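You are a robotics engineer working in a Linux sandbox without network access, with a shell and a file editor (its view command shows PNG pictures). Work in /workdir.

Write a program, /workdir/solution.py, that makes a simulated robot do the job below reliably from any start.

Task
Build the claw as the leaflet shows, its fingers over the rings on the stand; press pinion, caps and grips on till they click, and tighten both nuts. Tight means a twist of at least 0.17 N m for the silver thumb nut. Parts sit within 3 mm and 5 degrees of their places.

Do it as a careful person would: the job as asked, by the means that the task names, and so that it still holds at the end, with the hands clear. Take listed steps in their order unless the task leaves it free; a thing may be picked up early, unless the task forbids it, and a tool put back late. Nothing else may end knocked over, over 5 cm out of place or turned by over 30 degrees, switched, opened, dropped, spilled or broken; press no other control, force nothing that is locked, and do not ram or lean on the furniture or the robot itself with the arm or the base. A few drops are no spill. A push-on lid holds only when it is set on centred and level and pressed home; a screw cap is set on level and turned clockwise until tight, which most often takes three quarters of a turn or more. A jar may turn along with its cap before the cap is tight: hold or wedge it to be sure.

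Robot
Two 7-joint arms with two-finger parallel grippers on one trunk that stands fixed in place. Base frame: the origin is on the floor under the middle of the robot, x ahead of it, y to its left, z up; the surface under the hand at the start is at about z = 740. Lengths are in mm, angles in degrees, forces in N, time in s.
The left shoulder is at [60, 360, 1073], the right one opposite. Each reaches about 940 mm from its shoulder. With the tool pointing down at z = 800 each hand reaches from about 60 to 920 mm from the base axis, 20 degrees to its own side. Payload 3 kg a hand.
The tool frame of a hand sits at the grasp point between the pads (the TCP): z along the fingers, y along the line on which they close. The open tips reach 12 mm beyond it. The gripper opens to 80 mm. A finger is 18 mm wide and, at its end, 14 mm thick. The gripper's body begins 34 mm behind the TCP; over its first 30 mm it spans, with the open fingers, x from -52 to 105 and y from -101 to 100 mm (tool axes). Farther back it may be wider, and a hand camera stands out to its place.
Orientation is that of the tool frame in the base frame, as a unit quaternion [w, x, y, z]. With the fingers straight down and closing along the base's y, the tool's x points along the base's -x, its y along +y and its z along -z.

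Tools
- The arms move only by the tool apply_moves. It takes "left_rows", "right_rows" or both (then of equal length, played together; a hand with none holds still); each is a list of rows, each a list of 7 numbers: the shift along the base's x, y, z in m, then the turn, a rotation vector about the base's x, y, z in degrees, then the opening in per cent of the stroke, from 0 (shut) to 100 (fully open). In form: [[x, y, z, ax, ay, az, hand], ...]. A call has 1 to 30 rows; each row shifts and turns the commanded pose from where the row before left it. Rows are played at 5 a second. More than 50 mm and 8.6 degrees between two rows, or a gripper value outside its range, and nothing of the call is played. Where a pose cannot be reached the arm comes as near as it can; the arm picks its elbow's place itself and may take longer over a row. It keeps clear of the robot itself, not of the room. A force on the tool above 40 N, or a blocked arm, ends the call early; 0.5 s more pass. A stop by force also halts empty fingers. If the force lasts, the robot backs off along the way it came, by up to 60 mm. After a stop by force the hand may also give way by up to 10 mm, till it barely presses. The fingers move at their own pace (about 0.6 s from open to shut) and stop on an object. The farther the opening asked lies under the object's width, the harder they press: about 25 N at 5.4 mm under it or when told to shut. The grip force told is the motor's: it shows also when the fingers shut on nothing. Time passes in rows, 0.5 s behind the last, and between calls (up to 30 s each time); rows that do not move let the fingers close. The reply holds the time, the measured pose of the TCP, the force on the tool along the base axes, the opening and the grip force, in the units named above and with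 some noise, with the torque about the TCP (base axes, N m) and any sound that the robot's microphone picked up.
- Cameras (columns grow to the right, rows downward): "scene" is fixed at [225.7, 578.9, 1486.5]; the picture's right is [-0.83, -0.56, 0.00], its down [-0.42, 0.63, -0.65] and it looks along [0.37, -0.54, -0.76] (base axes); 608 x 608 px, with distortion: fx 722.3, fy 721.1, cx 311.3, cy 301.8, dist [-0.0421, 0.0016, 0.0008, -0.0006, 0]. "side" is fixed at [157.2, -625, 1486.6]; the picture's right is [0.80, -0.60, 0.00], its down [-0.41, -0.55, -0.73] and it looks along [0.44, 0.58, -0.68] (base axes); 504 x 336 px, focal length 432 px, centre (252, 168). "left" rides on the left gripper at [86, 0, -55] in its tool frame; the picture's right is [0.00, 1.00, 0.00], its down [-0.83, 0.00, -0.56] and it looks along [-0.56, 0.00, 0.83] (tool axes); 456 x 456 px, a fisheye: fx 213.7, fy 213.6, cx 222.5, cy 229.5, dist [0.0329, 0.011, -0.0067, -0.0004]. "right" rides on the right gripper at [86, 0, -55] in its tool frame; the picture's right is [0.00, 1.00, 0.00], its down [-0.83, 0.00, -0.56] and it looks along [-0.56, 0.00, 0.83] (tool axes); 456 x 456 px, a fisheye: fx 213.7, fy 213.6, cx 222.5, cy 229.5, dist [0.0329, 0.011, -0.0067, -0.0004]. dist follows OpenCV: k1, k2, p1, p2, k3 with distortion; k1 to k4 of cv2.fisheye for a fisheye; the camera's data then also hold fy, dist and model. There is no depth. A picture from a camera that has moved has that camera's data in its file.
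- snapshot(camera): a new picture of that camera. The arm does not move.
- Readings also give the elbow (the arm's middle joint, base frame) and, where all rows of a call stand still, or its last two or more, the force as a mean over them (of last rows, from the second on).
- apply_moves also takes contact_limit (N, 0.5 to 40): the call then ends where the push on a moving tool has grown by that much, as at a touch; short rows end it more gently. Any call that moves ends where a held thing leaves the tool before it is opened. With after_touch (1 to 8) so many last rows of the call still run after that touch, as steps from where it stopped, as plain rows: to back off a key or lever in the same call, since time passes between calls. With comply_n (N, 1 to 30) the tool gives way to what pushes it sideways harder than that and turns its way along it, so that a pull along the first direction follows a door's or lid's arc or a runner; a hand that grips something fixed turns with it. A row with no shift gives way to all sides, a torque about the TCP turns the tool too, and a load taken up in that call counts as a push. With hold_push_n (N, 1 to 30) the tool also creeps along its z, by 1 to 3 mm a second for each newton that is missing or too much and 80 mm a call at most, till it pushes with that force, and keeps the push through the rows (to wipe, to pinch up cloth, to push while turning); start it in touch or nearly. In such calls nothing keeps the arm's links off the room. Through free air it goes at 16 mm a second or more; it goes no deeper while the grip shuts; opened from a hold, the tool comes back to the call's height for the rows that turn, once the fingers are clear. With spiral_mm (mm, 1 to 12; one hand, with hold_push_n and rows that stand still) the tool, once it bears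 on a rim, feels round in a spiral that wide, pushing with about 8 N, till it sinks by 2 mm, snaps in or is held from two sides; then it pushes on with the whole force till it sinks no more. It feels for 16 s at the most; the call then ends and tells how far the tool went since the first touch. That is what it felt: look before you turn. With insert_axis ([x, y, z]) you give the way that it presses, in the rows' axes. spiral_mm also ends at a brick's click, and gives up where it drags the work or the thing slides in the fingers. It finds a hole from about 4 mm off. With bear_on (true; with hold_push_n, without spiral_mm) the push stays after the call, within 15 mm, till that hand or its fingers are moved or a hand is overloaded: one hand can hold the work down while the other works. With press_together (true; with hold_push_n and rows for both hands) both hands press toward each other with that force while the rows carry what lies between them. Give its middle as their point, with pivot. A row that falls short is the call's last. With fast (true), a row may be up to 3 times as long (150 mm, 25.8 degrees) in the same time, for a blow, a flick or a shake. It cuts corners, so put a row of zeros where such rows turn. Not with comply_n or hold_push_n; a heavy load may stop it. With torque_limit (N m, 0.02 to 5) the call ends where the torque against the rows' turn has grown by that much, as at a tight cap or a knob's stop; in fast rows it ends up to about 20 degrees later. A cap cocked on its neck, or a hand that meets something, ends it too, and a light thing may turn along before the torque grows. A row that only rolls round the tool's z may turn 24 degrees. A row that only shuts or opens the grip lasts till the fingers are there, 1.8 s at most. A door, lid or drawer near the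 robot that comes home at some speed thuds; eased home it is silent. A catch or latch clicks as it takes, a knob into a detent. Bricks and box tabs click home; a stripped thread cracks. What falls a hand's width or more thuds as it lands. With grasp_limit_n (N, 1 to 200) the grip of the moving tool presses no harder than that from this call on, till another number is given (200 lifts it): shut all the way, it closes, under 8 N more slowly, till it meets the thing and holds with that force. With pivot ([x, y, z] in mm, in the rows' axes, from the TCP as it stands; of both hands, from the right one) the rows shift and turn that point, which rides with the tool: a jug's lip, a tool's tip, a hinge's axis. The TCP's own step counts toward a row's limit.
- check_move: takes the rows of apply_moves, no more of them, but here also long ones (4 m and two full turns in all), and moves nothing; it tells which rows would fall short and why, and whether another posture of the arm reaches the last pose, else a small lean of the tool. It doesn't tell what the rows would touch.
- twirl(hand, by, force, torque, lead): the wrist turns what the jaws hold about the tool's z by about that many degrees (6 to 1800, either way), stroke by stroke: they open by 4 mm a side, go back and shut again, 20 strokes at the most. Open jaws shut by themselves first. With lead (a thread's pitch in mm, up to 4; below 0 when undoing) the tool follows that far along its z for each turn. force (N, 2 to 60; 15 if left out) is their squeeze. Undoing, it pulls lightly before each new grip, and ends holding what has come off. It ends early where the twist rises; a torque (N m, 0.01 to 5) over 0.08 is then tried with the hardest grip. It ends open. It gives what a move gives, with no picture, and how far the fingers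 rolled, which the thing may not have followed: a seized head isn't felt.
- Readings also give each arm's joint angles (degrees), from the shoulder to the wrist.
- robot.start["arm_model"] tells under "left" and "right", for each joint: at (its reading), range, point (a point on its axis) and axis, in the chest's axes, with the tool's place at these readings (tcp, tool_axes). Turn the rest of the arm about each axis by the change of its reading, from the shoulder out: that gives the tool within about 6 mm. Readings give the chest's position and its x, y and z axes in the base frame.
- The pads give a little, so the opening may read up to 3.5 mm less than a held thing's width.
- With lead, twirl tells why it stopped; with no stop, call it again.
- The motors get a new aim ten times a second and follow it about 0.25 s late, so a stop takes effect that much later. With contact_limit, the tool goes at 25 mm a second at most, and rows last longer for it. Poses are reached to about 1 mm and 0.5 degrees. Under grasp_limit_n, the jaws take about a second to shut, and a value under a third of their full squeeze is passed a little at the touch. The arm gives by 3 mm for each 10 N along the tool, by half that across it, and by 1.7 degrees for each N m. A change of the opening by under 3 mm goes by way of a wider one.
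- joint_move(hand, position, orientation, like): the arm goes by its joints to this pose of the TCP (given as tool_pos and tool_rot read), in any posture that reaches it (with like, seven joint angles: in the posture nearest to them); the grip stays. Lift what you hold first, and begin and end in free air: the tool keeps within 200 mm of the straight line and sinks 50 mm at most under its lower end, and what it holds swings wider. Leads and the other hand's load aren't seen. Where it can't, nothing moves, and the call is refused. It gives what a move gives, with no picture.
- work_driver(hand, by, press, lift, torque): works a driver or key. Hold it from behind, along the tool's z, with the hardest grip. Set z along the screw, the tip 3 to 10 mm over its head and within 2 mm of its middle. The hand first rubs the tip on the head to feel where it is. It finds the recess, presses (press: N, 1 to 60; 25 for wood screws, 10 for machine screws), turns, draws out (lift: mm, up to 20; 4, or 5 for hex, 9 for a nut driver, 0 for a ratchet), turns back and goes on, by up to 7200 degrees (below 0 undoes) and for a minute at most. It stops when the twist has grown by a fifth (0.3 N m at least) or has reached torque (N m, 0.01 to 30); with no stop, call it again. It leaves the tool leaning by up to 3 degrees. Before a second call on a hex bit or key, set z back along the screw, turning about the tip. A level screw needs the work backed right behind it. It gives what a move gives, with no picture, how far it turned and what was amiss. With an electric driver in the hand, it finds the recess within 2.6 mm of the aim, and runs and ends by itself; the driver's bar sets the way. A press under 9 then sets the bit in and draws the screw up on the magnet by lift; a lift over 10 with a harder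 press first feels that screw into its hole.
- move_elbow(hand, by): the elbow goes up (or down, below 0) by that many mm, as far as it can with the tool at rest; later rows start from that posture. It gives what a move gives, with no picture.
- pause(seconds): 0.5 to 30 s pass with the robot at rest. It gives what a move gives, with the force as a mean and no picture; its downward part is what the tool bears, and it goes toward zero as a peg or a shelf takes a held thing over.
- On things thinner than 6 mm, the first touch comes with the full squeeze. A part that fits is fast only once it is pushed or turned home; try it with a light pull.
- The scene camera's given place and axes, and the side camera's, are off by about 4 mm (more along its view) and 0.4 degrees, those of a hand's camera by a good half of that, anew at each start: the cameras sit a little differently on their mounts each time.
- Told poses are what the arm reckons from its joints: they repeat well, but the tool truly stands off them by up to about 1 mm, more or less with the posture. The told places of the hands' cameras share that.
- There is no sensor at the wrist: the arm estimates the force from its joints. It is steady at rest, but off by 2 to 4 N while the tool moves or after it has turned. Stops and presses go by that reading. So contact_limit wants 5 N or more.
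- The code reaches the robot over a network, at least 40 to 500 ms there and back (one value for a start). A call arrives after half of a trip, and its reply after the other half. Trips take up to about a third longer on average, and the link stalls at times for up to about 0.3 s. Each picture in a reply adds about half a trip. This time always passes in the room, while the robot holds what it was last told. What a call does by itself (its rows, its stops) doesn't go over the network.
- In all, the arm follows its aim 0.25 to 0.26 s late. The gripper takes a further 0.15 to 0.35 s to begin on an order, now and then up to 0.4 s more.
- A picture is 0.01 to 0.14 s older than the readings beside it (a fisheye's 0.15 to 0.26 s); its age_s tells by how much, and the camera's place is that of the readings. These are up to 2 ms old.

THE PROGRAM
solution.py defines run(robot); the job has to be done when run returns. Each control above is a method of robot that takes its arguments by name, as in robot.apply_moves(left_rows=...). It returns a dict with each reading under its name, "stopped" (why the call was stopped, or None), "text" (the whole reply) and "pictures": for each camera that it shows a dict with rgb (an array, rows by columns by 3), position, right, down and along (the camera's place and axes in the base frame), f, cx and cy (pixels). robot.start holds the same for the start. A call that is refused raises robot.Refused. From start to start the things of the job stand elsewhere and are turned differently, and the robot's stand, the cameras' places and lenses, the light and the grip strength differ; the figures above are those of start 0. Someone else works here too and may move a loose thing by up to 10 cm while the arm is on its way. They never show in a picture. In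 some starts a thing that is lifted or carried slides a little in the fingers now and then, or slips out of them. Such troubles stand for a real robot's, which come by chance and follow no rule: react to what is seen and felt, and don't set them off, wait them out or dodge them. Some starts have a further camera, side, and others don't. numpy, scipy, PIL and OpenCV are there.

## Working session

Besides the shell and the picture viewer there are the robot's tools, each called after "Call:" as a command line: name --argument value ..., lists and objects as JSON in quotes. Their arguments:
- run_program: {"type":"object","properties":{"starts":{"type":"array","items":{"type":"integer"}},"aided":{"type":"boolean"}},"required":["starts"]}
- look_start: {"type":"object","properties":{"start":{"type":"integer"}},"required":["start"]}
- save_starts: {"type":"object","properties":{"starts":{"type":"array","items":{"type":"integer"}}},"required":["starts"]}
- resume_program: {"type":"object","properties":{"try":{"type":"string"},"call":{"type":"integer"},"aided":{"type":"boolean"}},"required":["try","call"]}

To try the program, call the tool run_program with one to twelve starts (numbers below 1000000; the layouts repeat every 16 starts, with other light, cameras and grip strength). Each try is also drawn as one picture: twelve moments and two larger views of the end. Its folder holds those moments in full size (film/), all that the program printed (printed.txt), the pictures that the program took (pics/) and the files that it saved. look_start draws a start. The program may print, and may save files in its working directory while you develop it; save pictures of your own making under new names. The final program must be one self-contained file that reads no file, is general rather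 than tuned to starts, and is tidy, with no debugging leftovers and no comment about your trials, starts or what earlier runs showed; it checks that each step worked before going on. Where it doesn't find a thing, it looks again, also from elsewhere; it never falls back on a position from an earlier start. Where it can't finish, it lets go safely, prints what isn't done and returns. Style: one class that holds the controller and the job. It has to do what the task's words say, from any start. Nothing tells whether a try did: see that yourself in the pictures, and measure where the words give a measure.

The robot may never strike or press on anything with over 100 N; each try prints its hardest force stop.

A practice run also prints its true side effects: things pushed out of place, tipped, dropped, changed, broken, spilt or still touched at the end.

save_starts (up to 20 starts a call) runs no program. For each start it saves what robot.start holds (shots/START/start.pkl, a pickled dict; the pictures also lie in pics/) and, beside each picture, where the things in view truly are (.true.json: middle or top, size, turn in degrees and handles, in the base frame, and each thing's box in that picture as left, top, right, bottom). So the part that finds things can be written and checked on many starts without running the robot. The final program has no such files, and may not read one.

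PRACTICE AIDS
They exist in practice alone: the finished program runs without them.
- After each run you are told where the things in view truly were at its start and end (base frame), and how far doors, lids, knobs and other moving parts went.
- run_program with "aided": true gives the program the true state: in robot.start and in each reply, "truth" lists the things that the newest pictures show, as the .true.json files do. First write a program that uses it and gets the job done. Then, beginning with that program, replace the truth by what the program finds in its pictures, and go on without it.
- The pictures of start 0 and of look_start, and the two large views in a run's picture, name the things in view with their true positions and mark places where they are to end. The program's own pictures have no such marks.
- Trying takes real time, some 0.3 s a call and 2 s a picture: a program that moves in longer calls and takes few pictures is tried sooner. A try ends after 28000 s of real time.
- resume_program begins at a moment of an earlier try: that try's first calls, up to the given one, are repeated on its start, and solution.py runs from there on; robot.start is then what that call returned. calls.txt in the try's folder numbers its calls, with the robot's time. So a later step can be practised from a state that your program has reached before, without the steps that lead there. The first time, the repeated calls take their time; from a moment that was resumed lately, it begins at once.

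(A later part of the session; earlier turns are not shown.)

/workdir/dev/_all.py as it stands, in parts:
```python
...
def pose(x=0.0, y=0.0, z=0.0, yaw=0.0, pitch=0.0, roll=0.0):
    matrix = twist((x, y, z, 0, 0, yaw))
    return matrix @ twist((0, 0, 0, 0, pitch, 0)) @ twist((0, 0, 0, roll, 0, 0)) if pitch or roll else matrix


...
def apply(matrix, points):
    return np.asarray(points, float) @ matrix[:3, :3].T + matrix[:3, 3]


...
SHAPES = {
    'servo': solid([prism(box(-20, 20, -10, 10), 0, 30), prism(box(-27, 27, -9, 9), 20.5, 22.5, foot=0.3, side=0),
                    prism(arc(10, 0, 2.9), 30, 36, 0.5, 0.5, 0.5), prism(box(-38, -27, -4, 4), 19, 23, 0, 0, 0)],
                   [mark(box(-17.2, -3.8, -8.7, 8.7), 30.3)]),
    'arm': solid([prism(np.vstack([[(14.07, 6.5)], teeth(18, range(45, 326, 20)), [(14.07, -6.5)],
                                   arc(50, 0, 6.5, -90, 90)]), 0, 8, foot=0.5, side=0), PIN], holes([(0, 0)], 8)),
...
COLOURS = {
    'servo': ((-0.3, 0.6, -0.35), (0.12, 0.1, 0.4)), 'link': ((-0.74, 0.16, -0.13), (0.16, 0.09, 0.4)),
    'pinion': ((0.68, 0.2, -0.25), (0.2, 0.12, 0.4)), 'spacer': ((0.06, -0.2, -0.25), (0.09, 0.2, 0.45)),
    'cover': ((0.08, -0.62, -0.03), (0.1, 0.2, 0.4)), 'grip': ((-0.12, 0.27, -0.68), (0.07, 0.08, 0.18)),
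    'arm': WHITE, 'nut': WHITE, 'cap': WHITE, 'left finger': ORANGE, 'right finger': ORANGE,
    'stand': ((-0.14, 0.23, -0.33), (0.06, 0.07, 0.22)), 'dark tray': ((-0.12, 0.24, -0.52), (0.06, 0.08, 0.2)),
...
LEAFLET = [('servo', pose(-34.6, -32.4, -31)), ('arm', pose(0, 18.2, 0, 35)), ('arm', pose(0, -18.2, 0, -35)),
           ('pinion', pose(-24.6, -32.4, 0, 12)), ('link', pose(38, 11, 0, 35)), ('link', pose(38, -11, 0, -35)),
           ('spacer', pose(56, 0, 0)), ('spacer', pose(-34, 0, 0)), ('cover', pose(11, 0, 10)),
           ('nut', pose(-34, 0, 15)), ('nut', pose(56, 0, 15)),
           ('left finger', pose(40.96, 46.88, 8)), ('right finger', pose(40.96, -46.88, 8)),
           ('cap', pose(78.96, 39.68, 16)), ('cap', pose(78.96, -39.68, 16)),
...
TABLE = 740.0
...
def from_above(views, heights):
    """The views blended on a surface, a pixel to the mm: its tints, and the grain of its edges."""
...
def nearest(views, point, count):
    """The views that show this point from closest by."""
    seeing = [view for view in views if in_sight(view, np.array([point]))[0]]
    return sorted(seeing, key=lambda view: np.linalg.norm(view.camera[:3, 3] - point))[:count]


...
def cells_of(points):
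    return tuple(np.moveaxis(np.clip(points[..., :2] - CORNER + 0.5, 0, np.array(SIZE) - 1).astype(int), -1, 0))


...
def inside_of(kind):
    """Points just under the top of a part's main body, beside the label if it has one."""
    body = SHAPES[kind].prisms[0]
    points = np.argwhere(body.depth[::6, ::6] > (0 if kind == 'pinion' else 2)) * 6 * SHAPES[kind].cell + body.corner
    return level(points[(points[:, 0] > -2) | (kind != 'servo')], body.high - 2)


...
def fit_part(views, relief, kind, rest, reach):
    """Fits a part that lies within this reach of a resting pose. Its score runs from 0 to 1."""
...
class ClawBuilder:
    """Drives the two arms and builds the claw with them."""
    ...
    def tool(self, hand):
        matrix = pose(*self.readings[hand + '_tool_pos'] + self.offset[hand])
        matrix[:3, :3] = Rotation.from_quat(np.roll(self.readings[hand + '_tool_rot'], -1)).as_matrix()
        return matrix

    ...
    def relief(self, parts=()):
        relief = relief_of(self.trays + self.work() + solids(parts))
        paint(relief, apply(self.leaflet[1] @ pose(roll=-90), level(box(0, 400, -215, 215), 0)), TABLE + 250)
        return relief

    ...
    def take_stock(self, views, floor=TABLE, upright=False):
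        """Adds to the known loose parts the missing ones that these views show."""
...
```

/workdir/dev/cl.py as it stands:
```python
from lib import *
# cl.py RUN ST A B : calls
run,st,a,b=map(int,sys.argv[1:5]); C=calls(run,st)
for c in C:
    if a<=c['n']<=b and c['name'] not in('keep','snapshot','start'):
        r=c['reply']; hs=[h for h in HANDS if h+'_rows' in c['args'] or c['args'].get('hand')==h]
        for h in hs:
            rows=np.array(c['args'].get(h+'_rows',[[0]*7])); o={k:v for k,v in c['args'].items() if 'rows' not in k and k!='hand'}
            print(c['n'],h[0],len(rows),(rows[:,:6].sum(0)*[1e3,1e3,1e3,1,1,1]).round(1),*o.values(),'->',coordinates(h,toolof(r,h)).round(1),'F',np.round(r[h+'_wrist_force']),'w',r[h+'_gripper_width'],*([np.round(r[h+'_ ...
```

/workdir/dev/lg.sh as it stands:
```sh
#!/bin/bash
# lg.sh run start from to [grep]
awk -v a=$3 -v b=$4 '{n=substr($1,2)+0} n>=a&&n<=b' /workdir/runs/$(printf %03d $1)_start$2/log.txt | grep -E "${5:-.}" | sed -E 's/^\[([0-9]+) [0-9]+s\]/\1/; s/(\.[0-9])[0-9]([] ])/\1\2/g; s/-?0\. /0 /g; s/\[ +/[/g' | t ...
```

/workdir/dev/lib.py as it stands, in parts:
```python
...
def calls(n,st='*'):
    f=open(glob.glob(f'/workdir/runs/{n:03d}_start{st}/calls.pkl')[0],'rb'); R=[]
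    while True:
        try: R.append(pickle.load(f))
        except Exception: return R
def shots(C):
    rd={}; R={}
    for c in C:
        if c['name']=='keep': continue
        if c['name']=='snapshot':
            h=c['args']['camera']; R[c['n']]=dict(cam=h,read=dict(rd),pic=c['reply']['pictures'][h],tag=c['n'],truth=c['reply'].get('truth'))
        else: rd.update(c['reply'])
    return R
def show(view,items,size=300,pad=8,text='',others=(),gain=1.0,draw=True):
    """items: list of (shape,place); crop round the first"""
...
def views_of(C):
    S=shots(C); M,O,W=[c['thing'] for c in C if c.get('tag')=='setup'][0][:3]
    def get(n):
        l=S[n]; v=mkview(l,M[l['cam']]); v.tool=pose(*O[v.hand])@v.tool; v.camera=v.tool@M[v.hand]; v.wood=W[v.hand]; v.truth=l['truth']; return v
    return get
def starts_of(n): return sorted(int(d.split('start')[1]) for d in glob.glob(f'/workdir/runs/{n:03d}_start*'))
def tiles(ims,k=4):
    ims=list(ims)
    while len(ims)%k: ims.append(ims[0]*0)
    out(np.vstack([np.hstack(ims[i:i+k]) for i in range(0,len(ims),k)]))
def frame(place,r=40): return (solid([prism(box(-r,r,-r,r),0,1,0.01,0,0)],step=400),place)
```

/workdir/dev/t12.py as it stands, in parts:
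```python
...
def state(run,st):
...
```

View /workdir/v/a.png

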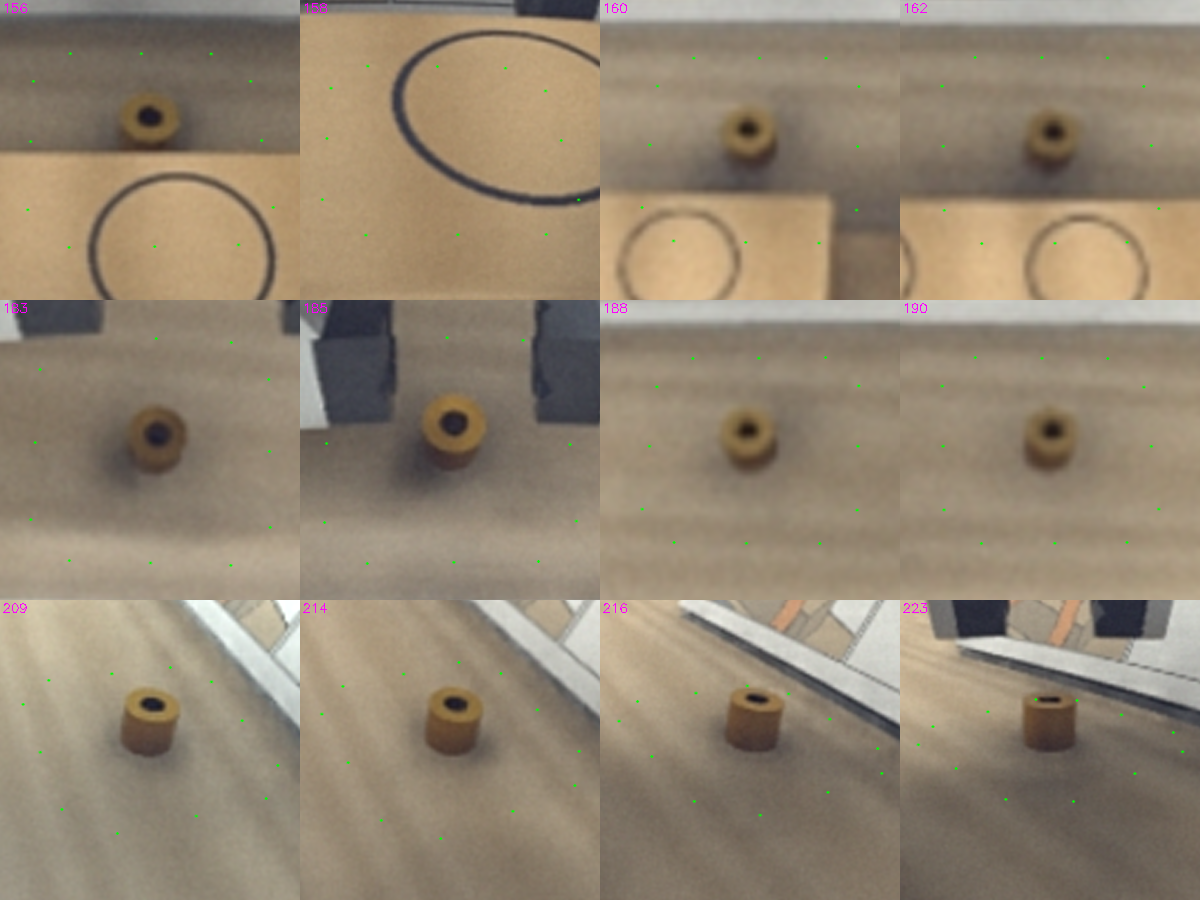

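```bash
cd /workdir/dev && bash lg.sh 15 41 30 40 'found'; bash lg.sh 15 41 450 470 'pick|SETB|found|loose|drawn' | cut -c1-170 | head -14; bash lg.sh 15 47 215 295 | head -40; python cl.py 15 47 220 230 | sed -E 's/ +/ /g'; python - <<'EOF'
from t12 import *
C=calls(15,41); V=views_of(C); S=[n for n in shots(C) if 450<n<471]
L={c['n']:c['thing'] for c in C if c.get('tag')=='loose'}
ims=[show(V(n),[frame(L[n][1],25),(SHAPES['cap'],L[n][1])],size=300,text=str(n),gain=1.3) if n in L else cv2.resize(V(n).rgb[::-1,::-1].astype(np.uint8),(300,300)) for n in S][:8]
while len(ims)<8: ims.append(ims[0]*0)
C=calls(15,47); V=views_of(C); S=[n for n in shots(C) if 226<n<293]; print(S)
ims+=[cv2.resize(V(n).rgb[::-1,::-1].astype(np.uint8),(300,300)) for n in S[:1]+S[-3:]]
tiles(ims)
EOF
```

```text
36 found cap [526. 142. 740.] 0.2 0.2 lean 0.0
454 pick cap left cost 2.3 at [526. 142. 740.] grasp [0 0 14.5] tool [0 0 -72.] open 10 10
456 loose [-2.9 -1.4 0 0 0 0 ] 0.0 0.08
460 found cap [586. -198. 747.] 0.2 0.1 lean 87.73
460 SETBACK the cap is not where it was seen
460 pick cap right cost 35.4 at [586. -198. 747.] grasp [-8. 3.8 7.4] tool [-2. 20 186.] open 10 -13
464 loose [-0.5 -2.6 0.1 0.6 2.2 -25.3] 0.1 0.1
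470 found cap [895. -117. 740.] 0.2 0.2 lean 0.0
470 SETBACK the cap is not where it was seen
470 SETBACK the jaws find no good hold on the part
470 SETBACK the jaws find no good hold on the part
470 SETBACK the jaws find no good hold on the part
470 SETBACK the jaws find no good hold on the part
470 SETBACK the jaws find no good hold on the part
470 SETBACK the jaws find no good hold on the part
216 stand [-0.0 -0.6 -0.0] z -0.2 0.51
216 built spacer [0.1 1.1 0 0 ] 0.36
216 ===== 8 cover
216 pick cover right cost 2.5 at [722. -234. 752.] grasp [0 0 11.2] tool [0 0 0.] open 10 10
219 loose [0.1 -0.0 0 0 0 0.0] 0.7 0.71
221 loose [-0.2 -0.0 0 0 0 -0.0] 0.6 0.65
223 shut [-0.0 0.3 -0.3 0.4 0 0.0] w 44.9
226 STOPPED stopped in row 27 (right hand): the held thing left the tool; the commanded pose is now the measured one
226 SETBACK stopped in row 27 (right hand): the held thing left the tool; the commanded pose is now the measured one
234 stock {'cover': 1} 740.0
234 ===== 8 cover
253 stock {'cover': 1} 740.0
283 stock {'cover': 1} 740.0
291 stock {'cover': 1} 752.0
291 stock {'cover': 1} 787.0
291 stock {'cover': 1} 795.0
291 stock {'cover': 1} 802.0
291 SETBACK no cover is to be seen
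291 ===== 8 cover
220 r 6 [ 1.1 -1.1 -42.9 0.1 0.1 -0.1] -> [ 722.4 -233.6 785.4 -0.1 -0.1 0.2] F [-2. 11. 0.] w 56.4 
222 r 7 [ -0.1 -0.3 -22.4 0.1 0.1 -0.1] 14 -> [ 722.2 -234.4 762.6 0.5 0. 0.2] F [1. 2. 1.] w 56.4 
223 r 2 [0. 0. 0. 0. 0. 0.] 200 -> [ 722.2 -234.3 762.6 0.5 0. 0.2] F [1. 2. 1.] w 44.9 
224 r 4 [ 0. 0. 25. -0. -0. -0.] -> [ 721.9 -234.9 787.4 0.5 0.3 0.2] F [ 2. 2. -2.] w 44.9 
225 r 1 [0. 0. 0. 0. 0. 0.] 300 -> [ 722.1 -234.3 787.3 0.5 0.3 0.2] F [2. 2. 1.] w 44.9 
226 r 30 [-77.4 287.5 53.1 0.1 -1.1 182.9] -> [645.5 44.4 862.7 0.1 0.2 177.7] F [ 3. -12. -1.] w 0.0 stopped in row 27 (r
227 r 2 [0. 0. 0. 0. 0. 0.] 200 -> [646.3 43.5 862.8 0.1 0.1 177.5] F [ 1. -11. -0.] w 0.0 
228 r 2 [0. 0. 0. 0. 0. 0.] 200 -> [646.3 43.5 862.8 0.1 0.1 177.5] F [ 2. -11. -0.] w 4.1 
229 r 9 [ 0. 0. 45. -0. -0. 0.] -> [646.1 43.3 908.1 0.1 0.1 177.5] F [ 3. -10. -2.] w 4.1 
230 r 1 [0. 0. 0. 0. 0. 0.] 300 -> [646.2 43.6 908.1 0.1 0.1 177.5] F [ 2. -10. -1.] w 4.1 
[232, 234, 237, 238, 240, 241, 243, 244, 246, 247, 249, 250, 252, 253, 258, 259, 261, 262, 264, 265, 267, 268, 270, 271, 273, 274, 276, 277, 279, 280, 282, 283, 287, 289, 291]
```

View /workdir/v/a.png

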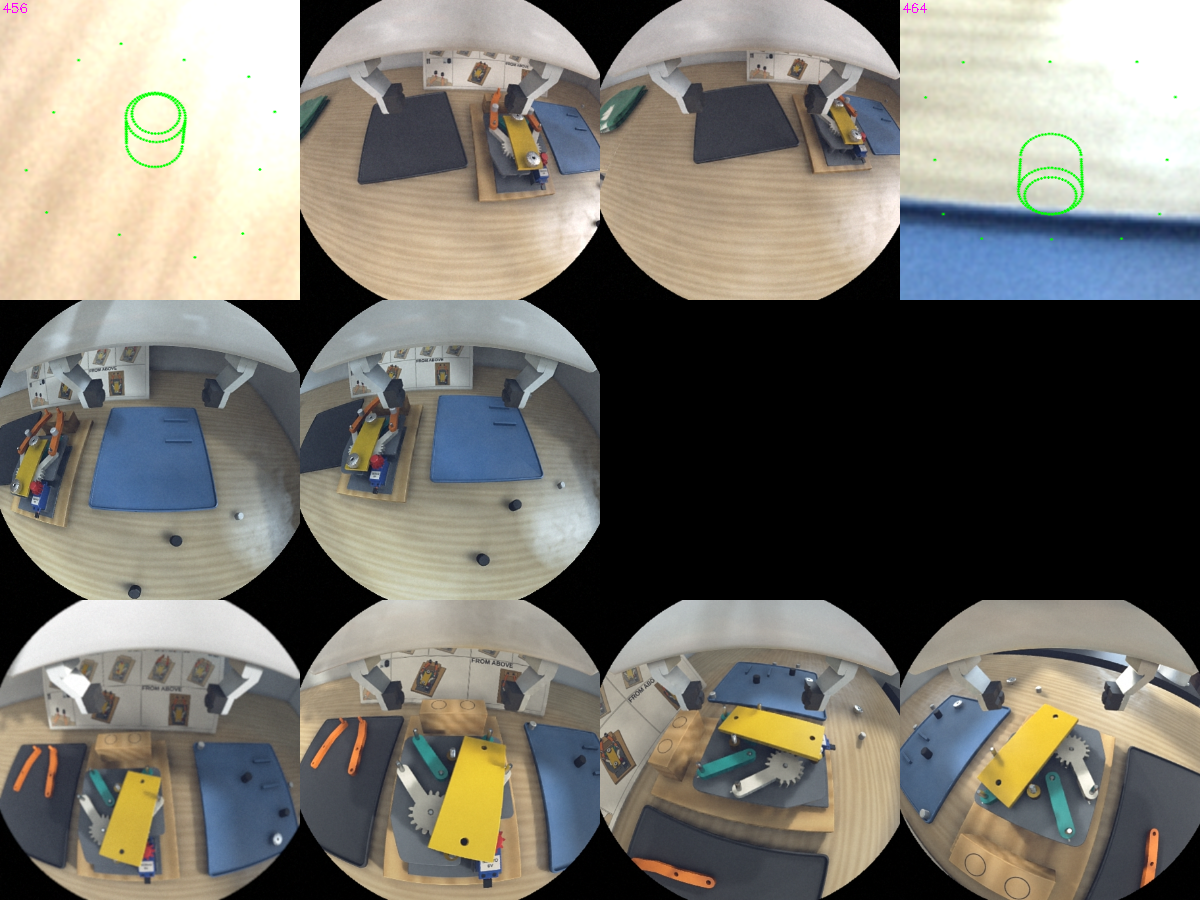

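```bash
cd /workdir/dev
cat > t15.py <<'EOF'
from lib import *
import lib, resource
def note(*a): pass
lib.note=note
def setup(run,st):
    C=calls(run,st); V=views_of(C); s=[c['thing'] for c in C if c.get('tag')=='setup'][0]
    b=ClawBuilder.__new__(ClawBuilder); vs=[V(n) for n in list(shots(C))[:12]]
    b.stand=s[3]; b.trays=[(SHAPES[k],p) for k,p in zip(('blue tray','dark tray'),s[4])]; b.loose=[]; b.built=[]; b.doubts=[]; b.misses=[]; b.carry=None
    b.leaflet=SHAPES['easel'],s[5]
    return b,vs,C,V
if __name__=='__main__':
  run=int(sys.argv[1])
  for st in [int(a) for a in sys.argv[2:]] or starts_of(run):
    b,vs,C,V=setup(run,st); del C,V; t=time.time()
    b.take_stock(vs,upright=True); P=list(b.loose); t=time.time()-t
    b.missing=lambda: Counter(k for k,_ in LEAFLET*2)-Counter(p.kind for p in b.loose)
    b.take_stock(vs,upright=True)
    f=lambda p:f'{p.kind} {p.place[0,3]:.0f},{p.place[1,3]:.0f} {p.share:.2f}/{p.score:.2f}'
    print(st,len(P),f'{t:.0f}s low:',*[f(p) for p in P if p.score<.36],'| extra:',*[f(p) for p in b.loose[len(P):]],flush=True)
  print(resource.getrusage(0).ru_maxrss//1024,'MB')
EOF
timeout 580 python t15.py 15
```

```text
34 19 22s low: | extra: link 752,663 0.23/0.23 cap 633,327 0.24/0.24 servo 719,-87 0.17/0.17 grip 481,641 0.21/0.20 nut 590,320 0.16/0.16
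35 19 18s low: | extra: link 722,553 0.30/0.27 grip 560,62 0.26/0.26 nut 644,675 0.30/0.27 grip 480,619 0.25/0.23 arm 1032,162 0.18/0.15 nut 644,625 0.21/0.17 spacer 804,-74 0.16/0.16
36 19 24s low: | extra: link 721,553 0.31/0.27 grip 479,616 0.26/0.26 grip 561,63 0.22/0.22 cap 639,683 0.26/0.23 nut 643,625 0.22/0.17
37 19 22s low: pinion 862,-240 0.35/0.34 servo 575,-88 0.25/0.23 | extra: cap 646,445 0.29/0.28 arm 853,-97 0.22/0.21 grip 484,647 0.33/0.26 cap 585,-297 0.27/0.26 servo 562,-104 0.20/0.17 arm 942,-157 0.18/0.15 grip 561,363 0.22/0.18 nut 668,407 0.18/0.17
38 19 17s low: | extra: cap 634,262 0.30/0.30 servo 779,-158 0.27/0.21 grip 485,645 0.28/0.22 arm 855,-95 0.16/0.15 grip 561,159 0.22/0.18 nut 585,261 0.16/0.16
39 19 18s low: nut 810,-221 0.30/0.29 | extra: cap 624,484 0.22/0.22 grip 560,163 0.22/0.19 grip 553,366 0.21/0.17 spacer 794,61 0.17/0.17 spacer 790,50 0.17/0.17
40 19 22s low: | extra: grip 523,641 0.29/0.27 arm 880,-142 0.22/0.21 servo 657,-96 0.20/0.20 nut 533,410 0.24/0.24 nut 534,258 0.17/0.17
41 19 20s low: cap 526,142 0.26/0.25 | extra: grip 501,634 0.34/0.31 grip 523,633 0.28/0.26 arm 892,-165 0.20/0.18 nut 448,560 0.23/0.23 cap 640,171 0.23/0.23 arm 463,585 0.16/0.16 nut 373,561 0.20/0.20 spacer 745,-348 0.19/0.19 spacer 794,-92 0.17/0.17
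43 19 19s low: | extra: grip 499,630 0.29/0.27 cap 697,198 0.26/0.26 grip 521,629 0.27/0.25 link 744,614 0.27/0.22 cap 525,233 0.23/0.23 servo 753,-332 0.19/0.15 spacer 819,96 0.18/0.17 nut 692,677 0.22/0.16
45 19 21s low: nut 814,-313 0.35/0.34 | extra: grip 523,646 0.32/0.30 arm 888,-73 0.17/0.16 cap 458,90 0.20/0.20 spacer 847,101 0.18/0.17 spacer 560,-178 0.16/0.16
46 19 23s low: | extra: grip 478,667 0.34/0.33 cap 459,300 0.30/0.29 cap 513,420 0.22/0.22 servo 781,-204 0.18/0.15 spacer 795,134 0.18/0.18 grip 557,411 0.19/0.16 nut 535,387 0.16/0.16 spacer 490,652 0.16/0.16
47 19 23s low: pinion 713,-114 0.30/0.27 | extra: nut 456,664 0.27/0.27 spacer 800,370 0.24/0.23 grip 484,646 0.27/0.20 spacer 773,396 0.24/0.22 nut 803,388 0.20/0.20 grip 561,160 0.21/0.18
499 MB
```

```bash
cd /workdir/dev && python - <<'EOF'
from t15 import *
b,vs,C,V=setup(15,41)
P=pose(877,-406,740)
cl=nearest(vs,P[:3,3]+(0,0,6),4); print([(v.hand,v.tool[:2,3].round()) for v in cl])
ims=[show(v,[frame(P,50),(SHAPES['cap'],P)],size=300,gain=1.3) for v in [vs[5],vs[7],vs[9],vs[3]]]
p=fit_part(cl[:3],b.relief(),'cap',P@pose(z=-740),2.5); print(p.share,p.score,p.place[:3,3])
top=from_above(vs,TABLE+12); im=np.clip(np.exp(top.tints[...,2])*110,0,255).astype(np.uint8)[::-1,::-1]
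im=cv2.resize(np.dstack([im]*3),(1200,667))
out(np.vstack([np.hstack(ims),im]))
for n in (2,12,30,100,300,460):
    n=min(k for k in shots(C) if k>=n); print(n,[t['centre'] for t in V(n).truth if 'cap' in t['name']])
EOF
```

```text
[('right', array([ 780., -360.])), ('right', array([ 645., -359.])), ('right', array([ 780., -120.])), ('right', array([ 645., -120.]))]
0.47169577613102087 0.4022635094921972 [ 876.33 -405.35  740.  ]
4 [[550.0, -90.0, 746.0], [584.0, -380.0, 746.0]]
13 [[550.0, -90.0, 746.0], [584.0, -380.0, 746.0]]
31 [[550.0, -90.0, 746.0], [584.0, -380.0, 746.0]]
101 [[550.0, -90.0, 746.0], [584.0, -380.0, 746.0]]
300 [[469.0, -20.0, 746.0], [584.0, -380.0, 746.0]]
460 [[718.0, -48.0, 810.0], [584.0, -380.0, 746.0]]
```

View /workdir/v/a.png

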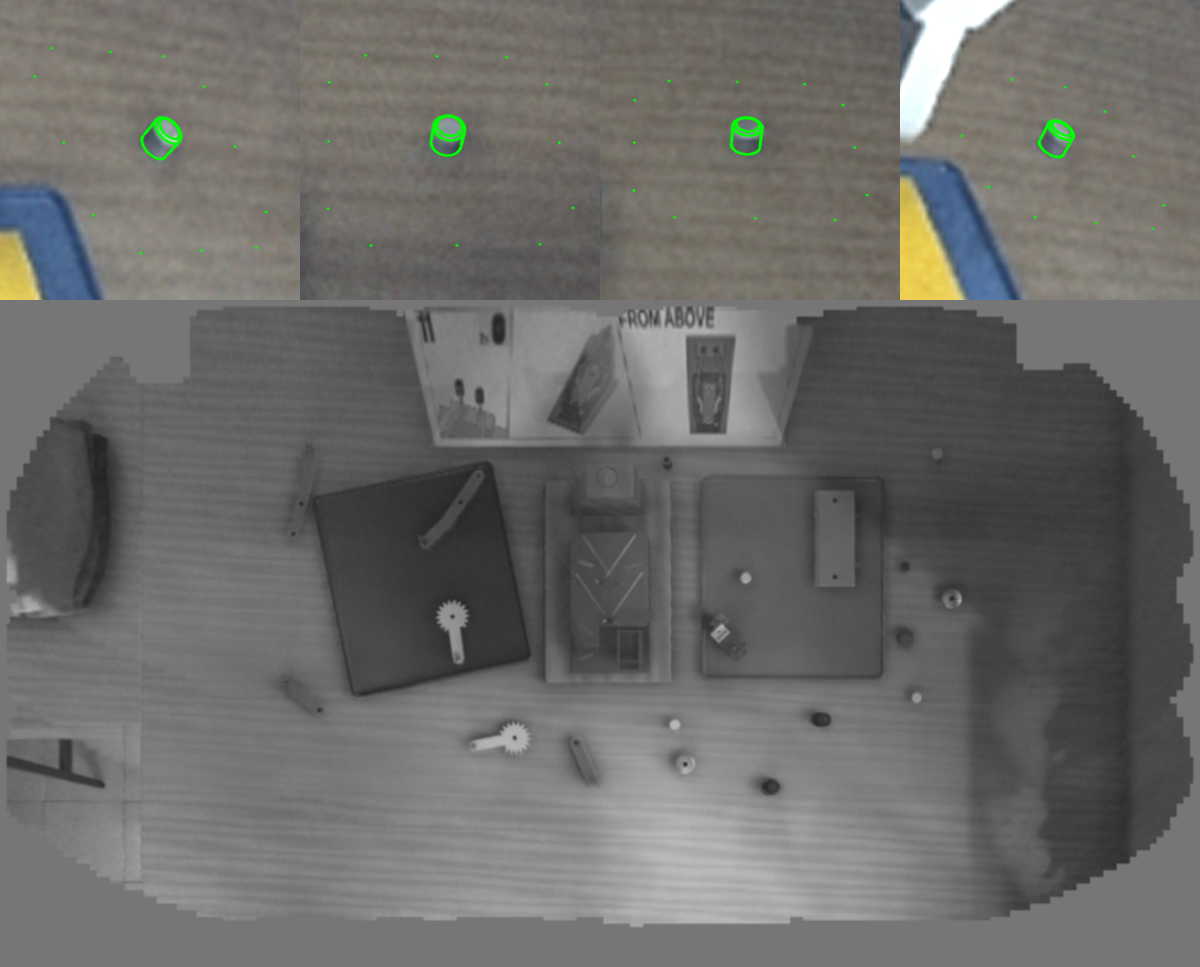

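```bash
cd /workdir/dev && cat > q.py <<'EOF'
from t15 import *
import t12
from collections import defaultdict
R=defaultdict(list)
def local(t):
    s=t[4::8,4::8]; wood=np.float32((np.abs(s[...,:2])<(0.05,0.07)).all(-1)&(s[...,0]!=0))
    a,w=(cv2.GaussianBlur(x,(0,0),6) for x in (s[...,2]*wood,wood))
    return t[...,2]-cv2.resize(a/(w+1e-3),None,fx=8,fy=8)
for run in (13,15):
  for st in starts_of(run):
    b,vs,C,V=setup(run,st); del C,V
    P=t12.state(run,st).loose
    L={h:from_above(vs,TABLE+h).tints for h in (10,20,32,48)}; N={h:local(L[h]) for h in L}
    for k,pl in [(p.kind,p.place) for p in P if p.score>.27]+[('stand',b.stand),('blue tray',b.trays[0][1]),('dark tray',b.trays[1][1])]:
        h={'servo':32,'grip':20,'stand':48}.get(k,10); c=cells_of(apply(pl,inside_of(k)))
        R[k].append(np.r_[np.median(L[h][c],0),np.median(N[h][c])])
    if (run,st)==(15,41): out(np.dstack([np.clip(np.exp(N[10])*110,0,255).astype(np.uint8)[::-1,::-1]]*3))
for k,v in R.items():
    v=np.array(v); print(k,len(v),COLOURS[k],*[np.percentile(v[:,i],[0,50,100]).round(2) for i in range(4)])
EOF
timeout 580 python q.py
```

```text
left finger 24 ((0.41, -0.3, -0.08), (0.1, 0.14, 0.4)) [0.36 0.4  0.43] [-0.39 -0.27 -0.21] [-0.39 -0.1   0.11] [-0.2  -0.05  0.04]
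cover 24 ((0.08, -0.62, -0.03), (0.1, 0.2, 0.4)) [0.02 0.07 0.09] [-0.72 -0.62 -0.48] [-0.19  0.01  0.17] [0.02 0.07 0.15]
right finger 24 ((0.41, -0.3, -0.08), (0.1, 0.14, 0.4)) [0.35 0.39 0.44] [-0.4  -0.26 -0.22] [-0.27 -0.08  0.04] [-0.18  0.02  0.25]
arm 48 ((-0.1, 0.14, 0.45), (0.06, 0.07, 0.3)) [-0.11 -0.09 -0.07] [0.1  0.13 0.16] [0.27 0.42 0.62] [0.29 0.35 0.41]
link 48 ((-0.74, 0.16, -0.13), (0.16, 0.09, 0.4)) [-0.82 -0.66 -0.55] [0.14 0.16 0.19] [-0.35 -0.14  0.09] [-0.3  -0.2   0.06]
nut 48 ((-0.1, 0.14, 0.45), (0.06, 0.07, 0.3)) [-0.15 -0.09 -0.04] [0.1  0.15 0.21] [-0.12  0.29  0.56] [-0.01  0.29  0.47]
servo 23 ((-0.3, 0.6, -0.35), (0.12, 0.1, 0.4)) [-0.41 -0.29 -0.17] [0.39 0.56 0.66] [-0.67 -0.29 -0.05] [-0.4  -0.3  -0.13]
spacer 48 ((0.06, -0.2, -0.25), (0.09, 0.2, 0.45)) [-0.02  0.1   0.12] [-0.49 -0.27  0.01] [-0.75 -0.31  0.19] [-0.76 -0.31  0.13]
cap 95 ((-0.1, 0.14, 0.45), (0.06, 0.07, 0.3)) [-0.15 -0.11 -0.08] [0.09 0.16 0.2 ] [0.04 0.38 0.78] [0.21 0.35 0.55]
grip 48 ((-0.12, 0.27, -0.68), (0.07, 0.08, 0.18)) [-0.17 -0.12 -0.09] [0.21 0.27 0.31] [-0.85 -0.65 -0.42] [-0.85 -0.67 -0.47]
pinion 18 ((0.68, 0.2, -0.25), (0.2, 0.12, 0.4)) [0.48 0.59 0.76] [0.16 0.21 0.28] [-0.47 -0.27 -0.12] [-0.44 -0.34 -0.26]
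stand 24 ((-0.14, 0.23, -0.33), (0.06, 0.07, 0.22)) [-0.17 -0.14 -0.12] [0.21 0.23 0.25] [-0.43 -0.19 -0.07] [-0.12 -0.02  0.08]
blue tray 24 ((-0.32, 0.39, -0.14), (0.08, 0.09, 0.35)) [-0.34 -0.31 -0.29] [0.37 0.41 0.44] [-0.27 -0.14 -0.04] [-0.18 -0.13 -0.06]
dark tray 24 ((-0.12, 0.24, -0.52), (0.06, 0.08, 0.2)) [-0.14 -0.12 -0.11] [0.22 0.24 0.28] [-0.66 -0.52 -0.45] [-0.54 -0.49 -0.45]
```

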